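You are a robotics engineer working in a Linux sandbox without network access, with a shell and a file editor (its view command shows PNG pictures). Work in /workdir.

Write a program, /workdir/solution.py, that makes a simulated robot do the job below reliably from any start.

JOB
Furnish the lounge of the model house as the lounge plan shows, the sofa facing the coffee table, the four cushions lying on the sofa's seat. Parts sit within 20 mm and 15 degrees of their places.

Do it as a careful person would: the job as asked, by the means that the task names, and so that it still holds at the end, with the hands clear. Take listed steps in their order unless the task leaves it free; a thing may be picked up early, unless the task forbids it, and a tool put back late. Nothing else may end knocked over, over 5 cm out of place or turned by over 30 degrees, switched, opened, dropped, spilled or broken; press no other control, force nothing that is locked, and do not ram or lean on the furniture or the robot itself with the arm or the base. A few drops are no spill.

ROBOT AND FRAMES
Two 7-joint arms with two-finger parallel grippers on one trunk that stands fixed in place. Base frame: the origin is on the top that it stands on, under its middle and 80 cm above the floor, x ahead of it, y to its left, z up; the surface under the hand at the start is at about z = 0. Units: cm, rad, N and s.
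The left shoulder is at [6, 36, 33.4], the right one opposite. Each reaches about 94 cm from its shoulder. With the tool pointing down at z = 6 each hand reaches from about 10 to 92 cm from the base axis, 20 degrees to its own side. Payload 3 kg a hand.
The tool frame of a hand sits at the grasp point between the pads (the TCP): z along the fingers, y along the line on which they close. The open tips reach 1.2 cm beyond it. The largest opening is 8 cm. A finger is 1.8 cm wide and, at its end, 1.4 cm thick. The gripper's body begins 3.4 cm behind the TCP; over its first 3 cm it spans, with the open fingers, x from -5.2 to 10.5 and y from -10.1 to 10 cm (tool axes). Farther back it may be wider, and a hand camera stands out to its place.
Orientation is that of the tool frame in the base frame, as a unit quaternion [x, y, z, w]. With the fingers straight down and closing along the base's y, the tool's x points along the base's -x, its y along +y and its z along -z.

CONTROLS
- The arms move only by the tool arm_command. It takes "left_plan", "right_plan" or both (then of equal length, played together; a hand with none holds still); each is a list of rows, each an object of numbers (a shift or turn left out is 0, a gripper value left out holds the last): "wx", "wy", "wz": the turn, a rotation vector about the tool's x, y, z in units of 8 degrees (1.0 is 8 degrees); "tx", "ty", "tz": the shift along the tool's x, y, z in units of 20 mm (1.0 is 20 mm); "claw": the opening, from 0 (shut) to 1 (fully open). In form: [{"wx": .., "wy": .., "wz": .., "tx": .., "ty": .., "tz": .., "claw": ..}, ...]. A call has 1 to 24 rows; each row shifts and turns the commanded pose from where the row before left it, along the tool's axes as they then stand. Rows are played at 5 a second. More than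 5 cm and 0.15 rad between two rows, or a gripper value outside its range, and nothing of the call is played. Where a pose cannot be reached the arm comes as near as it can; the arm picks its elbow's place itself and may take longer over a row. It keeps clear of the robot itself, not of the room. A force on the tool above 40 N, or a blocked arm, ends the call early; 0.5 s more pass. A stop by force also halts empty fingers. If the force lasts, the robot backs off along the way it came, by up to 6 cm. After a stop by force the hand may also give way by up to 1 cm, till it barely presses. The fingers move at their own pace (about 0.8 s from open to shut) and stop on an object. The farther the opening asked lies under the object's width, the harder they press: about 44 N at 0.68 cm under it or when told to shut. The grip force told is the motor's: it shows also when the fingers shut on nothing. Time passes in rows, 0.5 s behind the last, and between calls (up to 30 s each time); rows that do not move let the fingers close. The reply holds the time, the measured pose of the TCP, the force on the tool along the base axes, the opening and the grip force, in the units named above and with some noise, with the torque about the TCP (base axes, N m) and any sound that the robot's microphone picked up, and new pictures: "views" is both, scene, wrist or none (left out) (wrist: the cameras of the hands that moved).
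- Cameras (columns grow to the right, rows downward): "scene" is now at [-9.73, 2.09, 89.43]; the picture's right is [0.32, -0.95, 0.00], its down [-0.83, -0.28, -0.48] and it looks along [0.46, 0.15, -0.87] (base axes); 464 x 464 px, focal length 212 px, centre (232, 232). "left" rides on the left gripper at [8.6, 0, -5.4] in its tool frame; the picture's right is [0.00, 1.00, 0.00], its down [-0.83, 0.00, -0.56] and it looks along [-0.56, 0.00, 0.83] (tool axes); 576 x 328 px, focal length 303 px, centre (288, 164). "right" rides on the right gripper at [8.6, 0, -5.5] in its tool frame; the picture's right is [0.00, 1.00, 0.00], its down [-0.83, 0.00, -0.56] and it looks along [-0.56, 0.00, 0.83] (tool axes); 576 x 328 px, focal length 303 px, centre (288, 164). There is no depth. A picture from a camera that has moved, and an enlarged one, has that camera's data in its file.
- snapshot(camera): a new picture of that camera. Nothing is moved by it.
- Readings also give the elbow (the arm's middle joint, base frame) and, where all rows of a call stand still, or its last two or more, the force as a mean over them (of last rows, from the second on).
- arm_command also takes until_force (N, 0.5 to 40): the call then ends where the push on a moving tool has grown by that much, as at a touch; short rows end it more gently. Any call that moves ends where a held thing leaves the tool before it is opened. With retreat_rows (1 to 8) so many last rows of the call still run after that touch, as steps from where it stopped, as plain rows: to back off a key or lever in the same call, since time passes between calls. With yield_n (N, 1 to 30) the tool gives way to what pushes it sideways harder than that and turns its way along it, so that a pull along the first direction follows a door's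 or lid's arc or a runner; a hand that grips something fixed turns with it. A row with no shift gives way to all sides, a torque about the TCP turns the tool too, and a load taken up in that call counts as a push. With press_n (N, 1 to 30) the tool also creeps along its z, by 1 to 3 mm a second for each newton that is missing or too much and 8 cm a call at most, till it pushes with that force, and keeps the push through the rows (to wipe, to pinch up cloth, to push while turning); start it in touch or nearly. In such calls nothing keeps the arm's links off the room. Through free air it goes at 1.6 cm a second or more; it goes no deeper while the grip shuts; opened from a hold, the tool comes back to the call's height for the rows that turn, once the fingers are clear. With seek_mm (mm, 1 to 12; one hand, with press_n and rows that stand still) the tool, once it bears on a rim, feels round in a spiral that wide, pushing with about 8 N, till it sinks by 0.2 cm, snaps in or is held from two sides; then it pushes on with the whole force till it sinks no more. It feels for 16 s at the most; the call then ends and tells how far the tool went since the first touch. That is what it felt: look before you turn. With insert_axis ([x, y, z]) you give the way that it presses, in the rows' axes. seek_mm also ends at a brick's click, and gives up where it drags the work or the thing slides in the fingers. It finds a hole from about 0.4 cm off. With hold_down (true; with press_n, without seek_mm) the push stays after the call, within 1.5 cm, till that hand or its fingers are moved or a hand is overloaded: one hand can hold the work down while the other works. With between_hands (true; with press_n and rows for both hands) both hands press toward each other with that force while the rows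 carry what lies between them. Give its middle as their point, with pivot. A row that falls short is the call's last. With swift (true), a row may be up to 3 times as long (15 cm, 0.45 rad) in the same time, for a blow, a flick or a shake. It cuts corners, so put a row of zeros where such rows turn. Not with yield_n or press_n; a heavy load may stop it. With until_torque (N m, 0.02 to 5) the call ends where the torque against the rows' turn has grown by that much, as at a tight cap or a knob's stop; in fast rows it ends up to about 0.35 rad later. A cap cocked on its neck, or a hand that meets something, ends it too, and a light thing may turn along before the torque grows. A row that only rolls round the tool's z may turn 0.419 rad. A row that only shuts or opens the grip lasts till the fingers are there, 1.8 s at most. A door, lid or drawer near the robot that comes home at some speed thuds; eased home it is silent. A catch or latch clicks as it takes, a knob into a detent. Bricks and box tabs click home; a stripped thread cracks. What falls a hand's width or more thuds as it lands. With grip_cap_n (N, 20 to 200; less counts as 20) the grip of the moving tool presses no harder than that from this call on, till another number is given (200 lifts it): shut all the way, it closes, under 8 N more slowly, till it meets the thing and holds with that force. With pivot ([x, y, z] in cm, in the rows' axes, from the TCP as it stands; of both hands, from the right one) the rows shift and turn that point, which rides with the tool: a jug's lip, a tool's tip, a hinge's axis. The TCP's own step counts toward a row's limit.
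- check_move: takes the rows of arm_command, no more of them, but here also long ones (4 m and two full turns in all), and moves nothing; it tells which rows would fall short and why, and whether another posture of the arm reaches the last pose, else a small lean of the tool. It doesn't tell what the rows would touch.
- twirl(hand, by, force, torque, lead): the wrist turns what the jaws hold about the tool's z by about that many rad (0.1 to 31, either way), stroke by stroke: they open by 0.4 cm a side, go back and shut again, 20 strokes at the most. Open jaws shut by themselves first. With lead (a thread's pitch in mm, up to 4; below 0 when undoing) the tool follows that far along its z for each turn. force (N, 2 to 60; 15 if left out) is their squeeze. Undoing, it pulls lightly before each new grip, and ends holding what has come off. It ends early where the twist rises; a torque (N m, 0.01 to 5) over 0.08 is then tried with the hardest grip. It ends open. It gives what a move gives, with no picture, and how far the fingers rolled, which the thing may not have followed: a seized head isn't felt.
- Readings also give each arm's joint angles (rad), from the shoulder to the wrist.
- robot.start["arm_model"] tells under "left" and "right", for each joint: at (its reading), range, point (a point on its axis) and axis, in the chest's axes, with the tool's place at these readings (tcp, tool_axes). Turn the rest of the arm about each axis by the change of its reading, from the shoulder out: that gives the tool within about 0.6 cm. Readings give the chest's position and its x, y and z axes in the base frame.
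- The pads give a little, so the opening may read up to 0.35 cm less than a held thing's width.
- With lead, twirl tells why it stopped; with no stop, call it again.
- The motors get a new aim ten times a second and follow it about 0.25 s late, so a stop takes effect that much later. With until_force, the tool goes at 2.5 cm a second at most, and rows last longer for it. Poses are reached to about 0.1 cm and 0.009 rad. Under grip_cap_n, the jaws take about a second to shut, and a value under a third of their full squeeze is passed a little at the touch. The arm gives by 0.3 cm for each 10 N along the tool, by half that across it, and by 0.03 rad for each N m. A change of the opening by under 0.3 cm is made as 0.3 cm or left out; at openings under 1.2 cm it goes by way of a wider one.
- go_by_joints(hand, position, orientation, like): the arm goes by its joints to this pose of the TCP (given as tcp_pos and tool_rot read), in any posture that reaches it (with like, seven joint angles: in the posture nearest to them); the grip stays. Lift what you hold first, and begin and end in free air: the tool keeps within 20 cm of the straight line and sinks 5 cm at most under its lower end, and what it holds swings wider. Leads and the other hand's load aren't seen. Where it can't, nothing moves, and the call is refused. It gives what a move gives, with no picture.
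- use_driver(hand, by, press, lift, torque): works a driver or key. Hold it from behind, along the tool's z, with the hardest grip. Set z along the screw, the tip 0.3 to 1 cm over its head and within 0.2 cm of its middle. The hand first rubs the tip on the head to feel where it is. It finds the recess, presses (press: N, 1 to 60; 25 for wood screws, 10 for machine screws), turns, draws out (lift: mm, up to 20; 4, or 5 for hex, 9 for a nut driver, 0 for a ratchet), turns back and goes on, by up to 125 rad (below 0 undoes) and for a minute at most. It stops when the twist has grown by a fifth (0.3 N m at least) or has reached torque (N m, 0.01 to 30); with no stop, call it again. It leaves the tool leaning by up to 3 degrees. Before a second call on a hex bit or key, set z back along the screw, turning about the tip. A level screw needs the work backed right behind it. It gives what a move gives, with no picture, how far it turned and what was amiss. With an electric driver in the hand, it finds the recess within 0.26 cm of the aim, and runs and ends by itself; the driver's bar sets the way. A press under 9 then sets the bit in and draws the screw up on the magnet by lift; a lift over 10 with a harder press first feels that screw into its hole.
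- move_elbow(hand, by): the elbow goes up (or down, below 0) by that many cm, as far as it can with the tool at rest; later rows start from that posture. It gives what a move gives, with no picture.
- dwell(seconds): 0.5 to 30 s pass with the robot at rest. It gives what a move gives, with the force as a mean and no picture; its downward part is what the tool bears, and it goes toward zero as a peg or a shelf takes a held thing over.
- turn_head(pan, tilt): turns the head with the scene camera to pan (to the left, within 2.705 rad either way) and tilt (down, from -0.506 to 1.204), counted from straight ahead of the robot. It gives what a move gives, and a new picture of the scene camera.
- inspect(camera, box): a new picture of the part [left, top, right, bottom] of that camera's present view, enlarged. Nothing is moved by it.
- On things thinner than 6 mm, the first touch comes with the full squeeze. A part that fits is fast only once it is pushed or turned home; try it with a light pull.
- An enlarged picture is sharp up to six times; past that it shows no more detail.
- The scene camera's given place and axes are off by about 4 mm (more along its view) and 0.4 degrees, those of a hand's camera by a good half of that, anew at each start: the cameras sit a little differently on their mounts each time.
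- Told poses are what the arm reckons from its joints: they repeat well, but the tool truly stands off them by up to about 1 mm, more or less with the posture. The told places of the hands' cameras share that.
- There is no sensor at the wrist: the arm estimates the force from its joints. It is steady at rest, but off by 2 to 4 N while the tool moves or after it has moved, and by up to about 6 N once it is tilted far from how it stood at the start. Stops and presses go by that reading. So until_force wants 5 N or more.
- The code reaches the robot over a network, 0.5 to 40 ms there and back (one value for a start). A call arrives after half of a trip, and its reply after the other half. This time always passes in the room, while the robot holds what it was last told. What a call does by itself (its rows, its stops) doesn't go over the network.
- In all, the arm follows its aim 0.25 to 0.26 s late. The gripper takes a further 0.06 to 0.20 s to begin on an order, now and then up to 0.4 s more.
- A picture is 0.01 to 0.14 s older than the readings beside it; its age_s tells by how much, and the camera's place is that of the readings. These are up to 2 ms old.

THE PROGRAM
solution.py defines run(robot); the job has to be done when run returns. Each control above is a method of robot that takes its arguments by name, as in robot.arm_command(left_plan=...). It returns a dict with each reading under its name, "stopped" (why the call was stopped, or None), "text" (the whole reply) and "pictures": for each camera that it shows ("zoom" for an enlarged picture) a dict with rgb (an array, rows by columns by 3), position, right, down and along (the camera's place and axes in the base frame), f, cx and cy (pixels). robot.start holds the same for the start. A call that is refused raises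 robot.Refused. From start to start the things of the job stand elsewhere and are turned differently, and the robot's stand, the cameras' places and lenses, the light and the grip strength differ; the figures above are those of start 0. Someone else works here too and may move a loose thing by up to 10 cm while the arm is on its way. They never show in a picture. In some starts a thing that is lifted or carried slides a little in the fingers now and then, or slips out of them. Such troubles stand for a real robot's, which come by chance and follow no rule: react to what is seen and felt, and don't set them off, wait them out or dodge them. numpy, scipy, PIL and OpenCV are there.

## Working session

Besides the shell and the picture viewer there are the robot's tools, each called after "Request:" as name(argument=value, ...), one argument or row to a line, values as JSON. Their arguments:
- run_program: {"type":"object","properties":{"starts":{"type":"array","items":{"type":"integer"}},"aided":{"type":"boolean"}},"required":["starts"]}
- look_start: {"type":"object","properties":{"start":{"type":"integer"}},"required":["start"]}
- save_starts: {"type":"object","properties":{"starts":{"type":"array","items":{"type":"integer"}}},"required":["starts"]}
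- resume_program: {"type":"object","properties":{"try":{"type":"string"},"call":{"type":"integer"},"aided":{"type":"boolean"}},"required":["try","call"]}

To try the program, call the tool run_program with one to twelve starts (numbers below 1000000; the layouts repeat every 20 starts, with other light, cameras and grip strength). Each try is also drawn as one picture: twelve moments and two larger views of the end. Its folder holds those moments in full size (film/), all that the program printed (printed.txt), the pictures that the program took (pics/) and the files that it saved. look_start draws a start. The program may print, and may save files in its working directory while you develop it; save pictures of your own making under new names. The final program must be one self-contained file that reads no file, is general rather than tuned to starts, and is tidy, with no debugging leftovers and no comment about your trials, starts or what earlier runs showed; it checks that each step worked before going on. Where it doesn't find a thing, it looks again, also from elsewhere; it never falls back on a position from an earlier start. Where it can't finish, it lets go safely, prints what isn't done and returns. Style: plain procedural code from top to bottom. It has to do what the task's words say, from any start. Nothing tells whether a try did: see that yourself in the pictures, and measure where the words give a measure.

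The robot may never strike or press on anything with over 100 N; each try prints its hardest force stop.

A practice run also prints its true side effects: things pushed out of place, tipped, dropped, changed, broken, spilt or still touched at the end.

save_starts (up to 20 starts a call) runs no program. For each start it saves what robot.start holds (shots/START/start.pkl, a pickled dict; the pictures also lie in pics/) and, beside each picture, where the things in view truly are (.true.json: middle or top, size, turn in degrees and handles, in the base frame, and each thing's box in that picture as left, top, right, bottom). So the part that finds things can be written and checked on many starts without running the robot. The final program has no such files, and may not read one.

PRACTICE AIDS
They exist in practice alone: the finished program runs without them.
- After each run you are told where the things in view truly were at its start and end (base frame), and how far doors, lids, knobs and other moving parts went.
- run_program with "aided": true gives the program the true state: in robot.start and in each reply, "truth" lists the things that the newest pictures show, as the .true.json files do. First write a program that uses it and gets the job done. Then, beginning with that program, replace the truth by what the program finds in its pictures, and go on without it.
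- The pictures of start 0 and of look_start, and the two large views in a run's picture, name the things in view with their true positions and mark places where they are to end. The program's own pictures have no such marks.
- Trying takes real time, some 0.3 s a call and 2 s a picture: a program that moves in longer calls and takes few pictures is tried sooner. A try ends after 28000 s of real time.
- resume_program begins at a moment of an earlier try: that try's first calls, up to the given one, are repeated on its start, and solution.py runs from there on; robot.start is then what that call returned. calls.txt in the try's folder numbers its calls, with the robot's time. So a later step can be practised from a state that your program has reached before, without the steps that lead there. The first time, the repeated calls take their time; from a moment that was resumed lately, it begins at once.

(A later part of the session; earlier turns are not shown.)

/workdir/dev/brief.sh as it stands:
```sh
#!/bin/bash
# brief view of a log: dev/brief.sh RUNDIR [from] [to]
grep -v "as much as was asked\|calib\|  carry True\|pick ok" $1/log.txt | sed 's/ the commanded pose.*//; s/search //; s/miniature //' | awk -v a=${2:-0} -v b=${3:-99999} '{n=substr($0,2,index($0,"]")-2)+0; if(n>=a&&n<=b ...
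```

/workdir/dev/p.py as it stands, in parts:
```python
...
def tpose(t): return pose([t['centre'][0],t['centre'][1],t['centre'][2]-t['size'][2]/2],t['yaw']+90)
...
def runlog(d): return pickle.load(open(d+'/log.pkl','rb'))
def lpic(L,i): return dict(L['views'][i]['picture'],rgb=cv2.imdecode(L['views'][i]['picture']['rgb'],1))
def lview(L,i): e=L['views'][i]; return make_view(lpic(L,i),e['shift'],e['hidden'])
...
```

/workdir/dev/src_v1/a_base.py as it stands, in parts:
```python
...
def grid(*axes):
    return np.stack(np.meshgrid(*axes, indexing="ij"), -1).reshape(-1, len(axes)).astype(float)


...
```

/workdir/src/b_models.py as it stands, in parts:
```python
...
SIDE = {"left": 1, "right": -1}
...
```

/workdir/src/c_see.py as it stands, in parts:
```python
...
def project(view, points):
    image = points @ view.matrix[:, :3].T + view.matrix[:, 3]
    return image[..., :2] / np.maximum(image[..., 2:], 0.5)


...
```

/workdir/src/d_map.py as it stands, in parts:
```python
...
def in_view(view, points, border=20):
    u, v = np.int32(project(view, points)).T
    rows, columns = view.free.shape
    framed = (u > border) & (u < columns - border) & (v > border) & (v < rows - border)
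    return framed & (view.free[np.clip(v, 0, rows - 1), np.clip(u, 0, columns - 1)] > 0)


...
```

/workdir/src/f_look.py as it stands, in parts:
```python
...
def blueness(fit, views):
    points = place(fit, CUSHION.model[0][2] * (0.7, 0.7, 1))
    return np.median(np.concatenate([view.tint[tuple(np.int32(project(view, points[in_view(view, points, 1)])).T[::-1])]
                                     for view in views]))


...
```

```bash
cd /workdir && dev/brief.sh runs/015_start9 350 375; cat > dev/col2.py <<'E'
exec(open('dev/p.py').read())
for d in sorted(glob.glob('runs/015_*')):
    L=runlog(d); print(d); n=0
    for e in L['events']:
        if e[0]!='scan' or not e[1]: continue
        n+=1
        if n>12 or n in(4,5,6,7): continue
        i=e[1][0]; v=lview(L,i); V=L['views'][i]; rd=V['readings']
        hand=min(SIDE,key=lambda h:np.linalg.norm(np.array(rd[h+'_tcp_pos'])-v.eye))
        rgb=lpic(L,i)['rgb'].reshape(-1,3)
        cs=[]
        for t in V['truth']:
            if 'cushion' in t['name'] and in_view(v,np.array([t['centre']]),5)[0]: cs.append('%.2f'%blueness(tpose(t),[v]))
        p=np.array([L['house'][:3,3]+q for q in grid(np.arange(-28,10,1.),np.arange(-64,-38,1.),[0])]); p=p[in_view(v,p,3)]
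        b=np.median(v.tint[tuple(np.int32(project(v,p)).T[::-1])]) if len(p)>20 else np.nan
        print('  ',i,hand[0],'z%.1f'%e[3],'mean',rgb.mean(0).round(0),'bench %.2f'%b,' '.join(sorted(cs)))
E
python3 dev/col2.py | head -60
```

```text
[350]  scan [16.8, 0.7, 0.8] 2.0 0 views [79, 80, 81, 82]
[350]    cushion 0.86 err [-0.14, 0.11, 0.14] yaw -0 lean 0/10 tint 0.04
[351]  plan front grey cushion direct/via [5.9, 9.1] left pick [16.8, 0.7, 1.8] yaw -86 lean 12 drop [36.9, 42.4, 4.8] yaw 1 lean 12
[354]   glance front grey cushion #83 0.88 err [0.04, 0.13, 0.14] yaw -2 lean 0/10 
[358]   lower stop -0.00 F [-0.5, 1.6, -1.8]
[364]   pick FAILED w 7.95
[364] MOVED front grey cushion False t=516 clock 516
[374]  scan [16.9, 0.7, 0.8] 2.0 0 views [84, 85, 86, 87]
[374]    cushion 0.21
runs/015_start0
   4 l z1.0 mean [196. 163. 130.] bench -0.29 -0.01 0.11
   8 l z1.0 mean [221. 193. 165.] bench -0.23 -0.00 -0.01 0.14
   12 l z1.0 mean [188. 148. 107.] bench -0.19 0.10
   44 l z2.0 mean [207. 174. 137.] bench -0.30 0.01 0.18
   51 l z2.0 mean [198. 167. 133.] bench -0.29 0.01
   58 r z2.0 mean [198. 169. 138.] bench -0.29 -0.02
   65 l z2.0 mean [181. 151. 121.] bench -0.31 0.16
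   72 l z2.0 mean [211. 182. 149.] bench -0.28 
runs/015_start10
   4 l z1.0 mean [193. 158. 124.] bench -0.27 -0.04
   8 l z1.0 mean [191. 165. 140.] bench -0.22 -0.03 -0.03 0.07 0.08
   12 l z1.0 mean [168. 129.  92.] bench -0.23 0.03
   44 l z2.0 mean [222. 186. 148.] bench -0.30 -0.03 0.11 0.11
   51 l z2.0 mean [200. 167. 133.] bench -0.30 -0.03
   58 l z2.0 mean [188. 160. 131.] bench -0.29 -0.03
   65 l z2.0 mean [206. 177. 146.] bench -0.29 0.11
   72 r z2.0 mean [208. 178. 144.] bench -0.28 
runs/015_start11
   4 l z1.0 mean [190. 159. 121.] bench -0.43 0.01
   8 l z1.0 mean [185. 163. 133.] bench -0.28 0.02 0.02 0.15 0.15
   12 l z1.0 mean [155. 126.  92.] bench -0.21 
   32 r z2.0 mean [158. 130.  99.] bench -0.38 
   36 l z1.0 mean [187. 153. 110.] bench nan 
   43 l z2.0 mean [170. 139. 103.] bench -0.42 0.02
   50 l z1.4 mean [170. 143. 110.] bench -0.33 0.02 0.16
   57 l z2.0 mean [192. 173. 146.] bench -0.23 0.03 0.17 0.17
runs/015_start12
   4 r z1.0 mean [193. 161. 129.] bench -0.29 
   8 r z1.0 mean [209. 182. 155.] bench -0.27 0.05 0.05 0.20 0.22
   12 r z1.0 mean [184. 146. 109.] bench -0.39 
   44 l z2.0 mean [194. 186. 163.] bench -0.13 0.23 0.24 0.39 0.44
   49 l z2.0 mean [147. 127.  98.] bench nan -0.50
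   53 l z1.0 mean [174. 162. 138.] bench -0.03 -0.38
   57 r z1.0 mean [191. 162. 133.] bench nan 0.17
   61 r z2.0 mean [176. 141. 109.] bench nan 0.29
runs/015_start16
   4 r z1.0 mean [165. 132.  99.] bench -0.40 
   8 r z1.0 mean [187. 157. 127.] bench -0.35 0.00 0.01 0.16 0.17
   12 r z1.0 mean [157. 118.  81.] bench -0.46 
   32 r z2.0 mean [144. 118.  93.] bench -0.30 
   36 l z1.0 mean [175. 139. 102.] bench nan 
   43 r z2.0 mean [174. 137. 104.] bench -0.34 
   50 l z1.4 mean [186. 154. 122.] bench -0.24 0.21
   57 l z2.0 mean [228. 199. 169.] bench -0.23 0.06 0.07 0.21 0.22
runs/015_start18
   4 l z1.0 mean [168. 135. 103.] bench -0.53 0.04
   8 l z1.0 mean [193. 167. 140.] bench -0.40 0.03 0.04 0.18 0.23
   12 l z1.0 mean [160. 122.  86.] bench -0.37 
   44 l z2.0 mean [206. 176. 143.] bench -0.36 0.04 0.19 0.24
   49 r z2.0 mean [229. 212. 184.] bench -0.13 
   56 l z2.0 mean [168. 135. 101.] bench -0.44 0.05
   63 r z2.0 mean [247. 228. 198.] bench -0.16 0.02 0.16
   70 r z2.0 mean [219. 193. 167.] bench -0.19 0.03
runs/015_start4
   4 r z1.0 mean [187. 160. 135.] bench -0.21 0.05
   8 r z1.0 mean [221. 198. 177.] bench -0.18 0.05 0.05 0.19 0.20
   12 r z1.0 mean [201. 165. 129.] bench -0.24 
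   36 r z2.0 mean [195. 173. 150.] bench -0.25 0.07
   41 l z1.0 mean [175. 145. 115.] bench nan 
```

```bash
cd /workdir && wc -l src/*.py && cat src/a_base.py src/b_models.py
```

```text
   90 src/a_base.py
  131 src/b_models.py
  154 src/c_see.py
   69 src/d_map.py
  148 src/e_move.py
  172 src/f_look.py
  263 src/g_work.py
 1027 total
"""Furnishes the lounge of the model house as the lounge plan shows.

Lengths are in cm and angles in degrees. A pose is a 4 x 4 matrix in the robot's base frame.
"""
from types import SimpleNamespace

import cv2
import numpy as np
from scipy.ndimage import maximum_filter1d
from scipy.spatial import cKDTree
from scipy.spatial.transform import Rotation


# ---------------------------------------------------------------- geometry

def pose(position=(0, 0, 0), yaw=0.0, pitch=0.0, roll=0.0):
    """Poses from positions and angles; all arguments broadcast."""
    position = np.asarray(position, float)
    yaw, pitch, roll, _ = np.broadcast_arrays(yaw, pitch, roll, position[..., 0])
    angles = np.radians(np.stack([yaw, pitch, roll], -1).reshape(-1, 3))
    result = np.tile(np.eye(4), yaw.shape + (1, 1))
    result[..., :3, :3] = Rotation.from_euler("ZYX", angles).as_matrix().reshape(yaw.shape + (3, 3))
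    result[..., :3, 3] = position
    return result


def place(poses, points):
    """The points of a body at each of its poses."""
    return np.asarray(points, float) @ np.swapaxes(poses[..., :3, :3], -1, -2) + poses[..., None, :3, 3]


def raised(poses, height):
    return pose(np.multiply.outer(height, (0, 0, 1))) @ poses


def wrap(angle, period=360):
    return (angle + period / 2) % period - period / 2


def yaw_of(poses):
    return np.degrees(np.arctan2(-poses[..., 0, 1], poses[..., 1, 1]))


def lean_of(poses):
    """The angle between a pose's z axis and straight up."""
    return np.degrees(np.arccos(np.clip(poses[..., 2, 2], -1, 1)))


def distance(a, b):
    return np.linalg.norm(a[..., :3, 3] - b[..., :3, 3], axis=-1)


def angle_between(a, b):
    return np.degrees(np.arccos(np.clip(((a[..., :3, :3] * b[..., :3, :3]).sum((-1, -2)) - 1) / 2, -1, 1)))


def ramp(value, low, high):
    """0 at low, 1 at high, straight between."""
    return np.clip((value - low) / (high - low), 0, 1)


def grid(*axes):
    return np.stack(np.meshgrid(*axes, indexing="ij"), -1).reshape(-1, len(axes)).astype(float)


def corners(box):
    """Boxes are given as (x0, x1, y0, y1, z0, z1)."""
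    return grid(*np.reshape(box, (3, 2)))


def fill(boxes, spacing):
    return np.vstack([grid(*[np.linspace(low, high, int(np.ceil((high - low) / spacing)) + 1)
                             for low, high in np.reshape(box, (3, 2))]) for box in boxes])


def edges(chain, count):
    """Samples (point, direction) along a chain of straight edges, count to each."""
    chain, share = np.array(chain, float), (np.arange(count)[:, None] + 0.5) / count
    return np.vstack([np.hstack([a + share * (b - a), np.tile((b - a) / np.linalg.norm(b - a), (count, 1))])
                      for a, b in zip(chain, chain[1:])])


def rectangle(x0, x1, y0, y1, z, count):
    return edges([(x0, y0, z), (x1, y0, z), (x1, y1, z), (x0, y1, z), (x0, y0, z)], count)


def circle(radius, z, count):
    angle = np.linspace(0, 2 * np.pi, count, endpoint=False)
    cos, sin = np.cos(angle), np.sin(angle)
    return np.stack([radius * cos, radius * sin, np.full(count, z), -sin, cos, np.zeros(count)], 1)


# ---------------------------------------------------------------- the shapes of the hand, the house and the parts
# A model is what a camera sees of a thing: a list of (colour class or None for edges, weight, samples).
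# Solids are the boxes that it fills. A thing's frame lies under its middle, with x along a part's length.

def finger_model():
    lines = np.vstack([edges([(0.9, 4.05, 0.93), (0.9, 4.85, 0.93)], 8),
                       edges([(0.9, 4.95, 0.8), (0.9, 4.95, -0.5)], 8),
                       edges([(0.9, 4.8, -0.62), (0.9, 4.3, -1.14)], 4),
                       edges([(0.9, 5.45, 0.8), (0.9, 5.45, -0.5)], 4)])
    pad = fill([(0.9, 0.9, 3.9, 4.7, -0.5, 0.7)], 0.4)
    return [("dark", 0.3, np.vstack([pad, pad * [1, -1, 1]])),
            (None, 0.7, np.vstack([lines, lines * [1, -1, 1, 1, -1, 1]]))]


def finger_solids(opening):
    return [(-half, half, *sorted((side * opening / 2, side * (opening / 2 + thick))), back, front)
            for side in (1, -1)
            for half, thick, back, front in ((0.9, 1.4, -0.7, 1.2), (1.1, 2.0, -1.7, -0.7), (1.3, 2.7, -3.4, -1.7))]


def house_model():
    return [("wood", 0.3, fill([(-19.3, -19.3, -35, 10, 1.2, 1.2), (-19, 4, -35.3, -35.3, 1.2, 1.2)], 2)),
            ("wood", -0.15, fill([(-22.5, -22.5, -35, 10, 0, 0)], 2)),
            ("grey", 0.15, fill([(-15.2, -11.7, -30.8, -25.9, 9.1, 9.1)], 1.2)),
            (None, 0.4, edges([(-20, 10, 1.2), (-20, -36, 1.2), (10, -36, 1.2)], 24)),
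            (None, 0.15, rectangle(-15.74, -11.15, -31.3, -25.4, 9.1, 6))]


def sofa_model():
    across = [edges([(x, 2.6, 3.7), (x, -2.2, 3.7)], 4) for x in (-9.65, -9.25, 9.25, 9.65)]
    seams = [edges([(0, 2.6, 2.1), (0, -1.2, 2.1)], 8), edges([(0, -1.7, 3.75), (0, -2.8, 3.75)], 3)]
    along = [edges([(-8, y, z), (8, y, z)], 8) for y, z in ((2.8, 2.0), (-1.6, 3.7), (-2.3, 3.7), (-2.85, 3.7))]
    return [("grey", 0.3, fill([(-9, 9, -2.3, 2.3, 3, 3)], 2.3)), (None, 0.7, np.vstack(across + seams + along))]


def table_model(length, width, height):
    x, y = length / 2, width / 2
    return [("wood", 0.25, fill([(0.3 - x, x - 0.3, 0.3 - y, y - 0.3, height, height)], 1.6)),
            (None, 0.75, rectangle(-x, x, -y, y, height, 9))]


def cushion_model():
    return [("grey", 0.3, fill([(-0.75, 0.75, -0.75, 0.75, 0.55, 0.55)], 0.5)),
            (None, 0.7, rectangle(-1, 1, -1, 1, 0.4, 7))]


def lamp_model():
    return [("dark", 0.2, np.vstack([circle(0.75, 0.5, 10), circle(0.35, 0.5, 5)])),
            ("white", 0.1, fill([(-1.33, -1.17, 0.19, 0.35, 0.45, 0.45)], 0.2)),
            ("pale", 0.2, circle(0.9, 7.4, 12)),
            (None, 0.2, circle(1.05, 0.42, 20)),
            (None, 0.3, np.vstack([circle(0.77, 8.33, 16), circle(1.1, 6.4, 16)])),
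            (None, 0.05, rectangle(-1.42, -1.05, 0.08, 0.46, 0.5, 2))]


def palm_model():
    blade = np.vstack([circle(0.3, 0, 8), circle(0.12, 0, 3)])[:, [2, 0, 1]]
    stems = ((0, 0.3, 1.62, 10), (72, 0.7, 1.37, 45), (146, 0.5, 1.52, 30), (220, 0.62, 1.6, 40), (286, 0.66, 1.53, 43))
    leaves = [place(pose(yaw=turn) @ pose((out, 0, z), pitch=lean), blade) for turn, out, z, lean in stems]
    return [("leaf", 0.85, np.vstack(leaves)), ("leaf", -0.4, circle(1.6, 1.5, 12)),
            ("dark", 0.12, circle(0.2, 0.55, 6)), (None, 0.15, circle(0.4, 0.6, 12))]


def lying(lean, height, spins):
    """The upright pose and the poses of a round part that has fallen over."""
    return np.vstack([pose()[None], pose((0, 0, height), pitch=lean) @ pose(yaw=np.linspace(0, 360, spins, False))])


DOWN = pose(pitch=180)
HAND = [(-2.3, 2.3, -10.3, 10.3, -11, -3.4), (-5.4, -2, -2, 2, -9, -4.3), (2, 11, -2.3, 2.3, -11, -4.8),
        (-5.5, 5.5, -5.5, 5.5, -26, -11)]
HAND_POINTS = np.vstack([fill(HAND[:3], 5)] + [circle(5.5, z, 8)[:, :3] for z in (-12, -20, -28)])
PICK_GAP, RELEASE_GAP = 0.9, 0.55
SIDE = {"left": 1, "right": -1}
SHOULDER = np.array([6, 36, 33.4])

FLOOR = 1.2
HOUSE_SOLIDS = [(-20, 20, -36, 36, 0, FLOOR),
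                (9.95, 17, -6.7, 0.1, 0, 2.9), (10.33, 17, -14.1, 7.35, 0, 2.9),  # hearth
                (11.2, 17, -6.5, -0.2, 0, 7), (12.5, 18.5, -12.2, 5.5, 0, 13.5),  # mantle, fireplace
                (12.5, 18.3, -6.4, -0.26, 0, 41.2),  # chimney
                (16.1, 17.1, -34, 34, 0, 7), (6, 17, -34.5, -33, 0, 7), (6, 17, 33, 34.5, 0, 7),  # walls
                (13.4, 18.5, -33.5, -26.9, 0, 19.5), (13.4, 18.5, 24, 33.5, 0, 19.5),  # back pillars
                (-15.74, -11.15, -31.3, -25.4, 0, 9.1),  # front pillar
                (-10, 5.6, 13, 24, 0, 5.7),  # dining set
                (-15, 60, -150, -80, 0, 30), (-25, 60, 50, 150, 0, 42), (27, 60, -80, 50, 0, 42)]  # the workshop round it

# key: a point of the model's first colour. symmetry: how many turns about z look alike. rests: the ways it can lie.
# grip: the height of the grasp point. turns, offsets, pitch: the grasps allowed. force: the grip's limit in N.
ROUND = range(0, 360, 15)
SOFA = SimpleNamespace(
    model=sofa_model(), key=(0, 0, 3), symmetry=1, radius=10.1, rests=[pose()], least=0.7,
    solids=[(-9.7, 9.7, -2.9, 2.9, 0, 2.1), (-9.7, 9.7, -2.9, -1.6, 0, 3.9),
            (-9.7, -8.3, -2.9, 2.9, 0, 3.9), (8.3, 9.7, -2.9, 2.9, 0, 3.9)],
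    grip=1.9, width=5.8, turns=(0, 180), offsets=(0, -2, 2, -4, 4), pitch=24, force=40)
COFFEE_TABLE = SimpleNamespace(
    model=table_model(6.8, 3.8, 2.1), key=(0, 0, 2.1), symmetry=2, radius=3.9, rests=[pose()], least=0.66,
    solids=[(-3.4, 3.4, -1.9, 1.9, 0, 2.1)],
    grip=2.0, width=3.8, turns=(0, 180), offsets=(0, -1, 1, -2, 2), pitch=24, force=30)
CONSOLE = SimpleNamespace(
    model=table_model(12.4, 2.4, 3.7), key=(0, 0, 3.7), symmetry=2, radius=6.3, rests=[pose()], least=0.66,
    solids=[(-6.2, 6.2, -1.2, 1.2, 0, 3.7)],
    grip=3.6, width=2.4, turns=(0, 180), offsets=(0, -1, 1, -2, 2, -3.5, 3.5), pitch=24, force=30)
CUSHION = SimpleNamespace(
    model=cushion_model(), key=(0, 0, 0.6), symmetry=4, radius=1.4, rests=[pose()], least=0.66,
    solids=[(-1.05, 1.05, -1.05, 1.05, 0, 0.8)],
    grip=1.35, width=2.0, turns=(0, 90, 180, 270), offsets=(0,), pitch=36, force=20)
LAMP = SimpleNamespace(
    model=lamp_model(), key=(0, 0, 0.5), symmetry=1, radius=1.1, rests=lying(90, 1.1, 3), least=0.52,
    solids=[(-1.45, 1.05, -1.05, 1.05, 0, 0.5), (-0.2, 0.2, -0.2, 0.2, 0, 7), (-1.1, 1.1, -1.1, 1.1, 6.3, 8.35)],
    grip=7.2, width=2.15, turns=ROUND, offsets=(0,), pitch=84, force=20)
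PALM = SimpleNamespace(
    model=palm_model(), key=(0, 0, 1.5), symmetry=1, radius=1.0, rests=lying(77, 0.42, 8), least=0.45,
    solids=[(-0.45, 0.45, -0.45, 0.45, 0, 1), (-0.9, 0.6, -1.05, 1.05, 1, 2.1)],
    grip=1.35, width=2.0, turns=ROUND, offsets=(0,), pitch=84, force=20)

# The lounge plan in the house's frame, in the order of work: name, kind, spot, what it stands on, and the few
# millimetres toward the coffee table by which it is set off its spot to leave room for a finger.
PLAN = [("lamp", LAMP, (9.25, -16.8, FLOOR), None, 0),
        ("sofa", SOFA, (-1.0, -10.5, FLOOR), None, 0.3),
        ("coffee table", COFFEE_TABLE, (-1.0, -1.8, FLOOR), None, 0),
        ("console", CONSOLE, (-1.0, -15.55, FLOOR), None, -0.85),
        ("back blue cushion", CUSHION, (4.8, -9.78, FLOOR + 2.1), "sofa", 0.75),
        ("back grey cushion", CUSHION, (1.0, -9.78, FLOOR + 2.1), "sofa", 0.75),
        ("front grey cushion", CUSHION, (-3.0, -9.78, FLOOR + 2.1), "sofa", 0.75),
        ("front blue cushion", CUSHION, (-6.8, -9.78, FLOOR + 2.1), "sofa", 0.75),
        ("palm", PALM, (2.5, -15.6, FLOOR + 3.7), "console", 0.05)]

state = SimpleNamespace()
```

```bash
cd /workdir && cat src/c_see.py src/d_map.py
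```

```text
# ---------------------------------------------------------------- matching models to pictures

def blur(image, sigma):
    return cv2.GaussianBlur(image, (0, 0), sigma)


def project(view, points):
    image = points @ view.matrix[:, :3].T + view.matrix[:, 3]
    return image[..., :2] / np.maximum(image[..., 2:], 0.5)


def make_view(picture, shift, hidden):
    """A picture with its projection (the camera moved by shift) and its colour classes; hidden lists bodies to mask."""
    axes = np.array([picture["right"], picture["down"], picture["along"]], float)
    eye = np.array(picture["position"], float) + shift @ axes
    lens = np.array([[picture["f"], 0, picture["cx"] - 0.5], [0, picture["f"], picture["cy"] - 0.5], [0, 0, 1]])
    view = SimpleNamespace(eye=eye, axes=axes, f=picture["f"], matrix=lens @ np.column_stack([axes, -axes @ eye]),
                           log=np.log(blur(picture["rgb"].astype(np.float32), 0.7) + 20), layers={})
    view.free = np.ones(view.log.shape[:2], np.float32)
    for body in hidden:
        cv2.fillConvexPoly(view.free, cv2.convexHull(np.int32(project(view, body))), 0)
    red, green, blue = cv2.split(blur(view.log, 0.6))
    view.tint, greenness = blue - red, green - (red + blue) / 2
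    light = np.exp(np.maximum(red, blue)) - 20
    relative = light / np.percentile(light, 75)
    view.colours = {
        "grey": ramp(view.tint, -0.26, -0.12) * ramp(abs(greenness), 0.11, 0.06) * ramp(light, 245, 225),
        "wood": ramp(view.tint, -0.3, -0.6) * ramp(greenness, -0.1, -0.03) * ramp(red - green, 0.12, 0.22),
        "leaf": ramp(green - red + 0.35 * (green - blue), 0.05, 0.17) * ramp(view.tint, -0.1, -0.25),
        "dark": ramp(relative, 0.55, 0.3),
        "pale": ramp(relative, 0.55, 0.75) * ramp(view.tint, -0.33, -0.2),
        "white": ramp(blue - blur(blue, 5), 0, 0.3) * ramp(view.tint - blur(view.tint, 12), -0.05, 0.15)}
    return view


def layer(view, colour, sigma):
    """One colour class, or for None the edges' direction as a doubled angle, blurred by about sigma pixels."""
    sigma = 0.7 * 2 ** round(np.log2(max(1, sigma / 0.7)))
    if (colour, sigma) not in view.layers:
        if colour:
            found = blur(view.colours[colour], sigma) * view.free
        else:
            dx, dy = [cv2.Sobel(view.log, -1, order, 1 - order, scale=1 / 8) for order in (1, 0)]
            xx, yy, xy = [np.einsum("ijk,ijk->ij", a, b) for a, b in ((dx, dx), (dy, dy), (dx, dy))]
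            gain = view.free / (0.7 * blur(xx + yy, sigma) + 0.5 * blur(xx + yy, 3 * sigma) + 4e-4 / sigma)
            found = cv2.merge([blur(xx - yy, sigma) * gain, blur(2 * xy, sigma) * gain])
        view.layers[colour, sigma] = found
    return view.layers[colour, sigma]


def match(model, poses, views, tolerance):
    """How well the views show a model at each pose, up to about 1; tolerance is the blur in cm."""
    if len(poses) > 6000:
        return np.concatenate([match(model, some, views, tolerance) for some in np.array_split(poses, 4)])
    score = np.zeros(len(poses))
    matrices = [(view.matrix @ poses).astype(np.float32).reshape(-1, 4) for view in views]
    for colour, weight, samples in model:
        total, seen = 0.0, 0.0
        points = np.float32(np.vstack([samples[:, :3].T, np.ones(len(samples))]))
        for view, matrix in zip(views, matrices):
            u, v, depth = (matrix @ points).reshape(len(poses), 3, -1).transpose(1, 0, 2)
            depth = np.maximum(depth, 0.5)
            u, v = u / depth, v / depth
            found = cv2.remap(layer(view, colour, tolerance * view.f / np.median(depth[:, 0])), u, v, cv2.INTER_LINEAR)
            if not colour:
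                du, dv, dw = (matrix[:, :3] @ np.float32(samples[:, 3:].T)).reshape(len(poses), 3, -1).transpose(1, 0, 2)
                du, dv = du - u * dw, dv - v * dw
                found = ((dv * dv - du * du) * found[..., 0] - 2 * du * dv * found[..., 1]) / (du * du + dv * dv + 1e-6)
            total, seen = total + found.sum(1), seen + cv2.remap(view.free, u, v, cv2.INTER_NEAREST).sum(1)
        score += weight * total / np.maximum(seen, 0.6 * len(views) * len(samples))
    return score


def refine(model, poses, views, tolerance, spread, pivot=(0, 0, 0)):
    """The best (pose, score) of a narrowing random search round the poses; spread is (xy, z, yaw, lean)."""
    spread, pivot = np.repeat(spread, (2, 1, 1, 2)), np.array(pivot, float)
    for stage in range(10):
        scale = 0.7 ** stage
        best = poses[np.argsort(-match(model, poses, views, tolerance * scale))[:max(3, 24 >> stage)]]
        noise = state.random.normal(size=(400, 6)) * spread * scale * (state.random.random((400, 6)) < 0.7)
        noise[:len(best)] = 0
        poses = best[np.arange(400) % len(best)]
        middle = place(poses, [pivot])[:, 0]
        poses = pose(middle + noise[:, :3], *noise[:, 3:].T) @ pose(-middle) @ poses
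    best = poses[np.argmax(match(model, poses, views, 0.03))]
    return best, match(model, best[None], views, 0.05)[0]


def search(kind, views, spots, count=1):
    """The best fits (pose, score) of a kind of part that rests at any of the spots, best first."""
    colour = kind.model[0][0]
    turns = pose(yaw=np.arange(0, 360 / kind.symmetry, min(24, np.degrees(0.35 / kind.radius))))
    rough = [(shade, weight, samples[::3]) for shade, weight, samples in kind.model]
    poses, keyed = [], {}
    for rest in kind.rests:
        key = place(rest, [kind.key])
        height = round(key[0, 2], 1)
        if height not in keyed:
            keyed[height] = spots[match([(colour, 1, key * (0, 0, 1))], pose(spots), views, 0.3) > 0.25]
        for turn in turns if len(keyed[height]) else []:
            seeds = np.tile(turn @ pose(-key[0] * (1, 1, 0)) @ rest, (len(keyed[height]), 1, 1))
            seeds[:, :3, 3] += keyed[height]
            poses.append(seeds[np.argsort(-match(rough, seeds, views[:2], 0.18))[:150]])
    if not poses:
        return []
    poses = np.vstack(poses)
    poses = poses[np.argsort(-match(kind.model, poses, views, 0.15))]
    fits = []
    while len(poses) and len(fits) < count + 3:
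        alike = (distance(poses, poses[0]) < 1.5) & (abs(lean_of(poses) - lean_of(poses[0])) < 45)
        fits.append(settle(kind, poses[alike][:60], views))
        poses = poses[~alike]
    return sorted(fits, key=lambda fit: -fit[1])


def settle(kind, poses, views):
    """Refines rough poses of a part that rests somewhere. Only the round parts' lean can be told."""
    lean = 0 if kind.turns is not ROUND else 1.5 if kind is LAMP else 6 if lean_of(poses[0]) > 45 else 0
    return refine(kind.model, poses, views, 0.15, (0.15, 0.1, 15 / kind.radius, lean), kind.key)


def stereo(views):
    """Points on the edges and patterns of the first view, from a sweep of level planes through all the views."""
    details = [view.log - blur(view.log, 2.0) for view in views]
    size = details[0].shape[1::-1]

    def dot(a, b):
        return cv2.blur(cv2.transform(cv2.multiply(a, b), np.ones((1, 3))), (5, 5))

    def plane(view, z):
        return view.matrix @ [[1, 0, 0], [0, 1, 0], [0, 0, z], [0, 0, 1]]

    energy = dot(details[0], details[0])
    rows, columns = np.nonzero((energy > 4e-4) & ((details[0] ** 2).sum(2) > 0.5 * energy)
                               & (cv2.erode(views[0].free, np.ones((11, 11))) > 0))
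    step = 90 / views[0].f
    levels = np.arange(-0.6, 11, step)
    score = np.zeros((len(levels), len(rows)), np.float32)
    for view, detail in zip(views[1:], details[1:]):
        detail = detail * cv2.erode(view.free, np.ones((7, 7)))[..., None]
        for index, z in enumerate(levels):
            other = cv2.warpPerspective(detail, plane(views[0], z) @ np.linalg.inv(plane(view, z)), size)
            score[index] += (2 * dot(details[0], other) / (energy + dot(other, other) + 2e-4))[rows, columns]
    score /= len(views) - 1
    best = np.clip(score.argmax(0), 1, len(levels) - 2)
    below, peak, above = [score[best + offset, np.arange(len(rows))] for offset in (-1, 0, 1)]
    rival = np.where(abs(np.arange(len(levels))[:, None] - best) > 6, score, -1).max(0)
    sure = (peak > 0.7) & (peak > rival + 0.15)
    z = levels[best] + step * np.clip((above - below) / np.maximum(4 * peak - 2 * (above + below), 1e-3), -1, 1)
    rays = np.column_stack([columns, rows, np.ones(len(rows))]) @ np.linalg.inv(views[0].matrix[:, :3]).T
    points = (views[0].eye + rays * ((z - views[0].eye[2]) / rays[:, 2])[:, None])[sure]
    return points[cKDTree(points).query(points, 8)[0][:, -1] < 110 / views[0].f]


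# ---------------------------------------------------------------- the height map

CELL, MAP_ORIGIN, MAP_SHAPE = 0.2, np.array([-10, -90]), (550, 1050)


def cells(points):
    index = np.int32((points[..., :2] - MAP_ORIGIN) / CELL)
    return np.clip(index[..., 0], 0, MAP_SHAPE[0] - 1), np.clip(index[..., 1], 0, MAP_SHAPE[1] - 1)


def stamp(heights, body, solids):
    for box in solids:
        points = place(body, corners(box))
        outline = cv2.convexHull(np.int32(((points[:, :2] - MAP_ORIGIN) / CELL - 0.5) * 16)[:, ::-1].copy())
        np.maximum(heights, cv2.fillConvexPoly(np.zeros_like(heights), outline, points[:, 2].max(), 8, 4), out=heights)


def height_map(without=None, clutter=True):
    """How high things stand: the house, the parts but one, and what else was seen on the bench."""
    heights = state.fixed.copy()
    for part in state.parts.values():
        if part.pose is not None and part is not without:
            stamp(heights, part.pose, part.kind.solids)
    if clutter:
        np.maximum.at(heights, cells(state.clutter), state.clutter[:, 2])
    return heights


def widened(heights, margin):
    reach = np.arange(-int(margin / CELL + 0.01), int(margin / CELL + 0.01) + 1) * CELL
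    return cv2.dilate(heights, np.uint8(np.hypot(reach[:, None], reach) <= margin + 0.03))


def shortfall(heights, poses, points):
    """How far a body would have to rise from each pose to be clear of the map."""
    points = place(poses, points)
    return (heights[cells(points)] - points[..., 2]).max(-1)


def inside(points, body, solids, margin):
    local = place(np.linalg.inv(body), points)
    return np.any([((local > np.array(box[::2]) - margin) & (local < np.array(box[1::2]) + margin)).all(1)
                   for box in solids], 0)


def in_view(view, points, border=20):
    u, v = np.int32(project(view, points)).T
    rows, columns = view.free.shape
    framed = (u > border) & (u < columns - border) & (v > border) & (v < rows - border)
    return framed & (view.free[np.clip(v, 0, rows - 1), np.clip(u, 0, columns - 1)] > 0)


def map_clutter(views):
    """Replaces what the views cover of the bench by what they show."""
    points = stereo(views)
    points = points[(points[:, 2] > 0.25) & ~inside(points, state.house, [(-20, 20, -36, 36, 0, 45)], 0.5)]
    covered = np.all([in_view(view, state.clutter) for view in views], 0)
    state.clutter = np.vstack([state.clutter[~covered], points])
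    for part in state.parts.values():
        if part.pose is not None:
            note(part, part.pose)


def note(part, found):
    """Records where a part is, and takes it out of the clutter."""
    part.pose, part.last_seen = found, place(found, [part.kind.key])[0]
    state.clutter = state.clutter[~inside(state.clutter, found, part.kind.solids, 0.45)]
```

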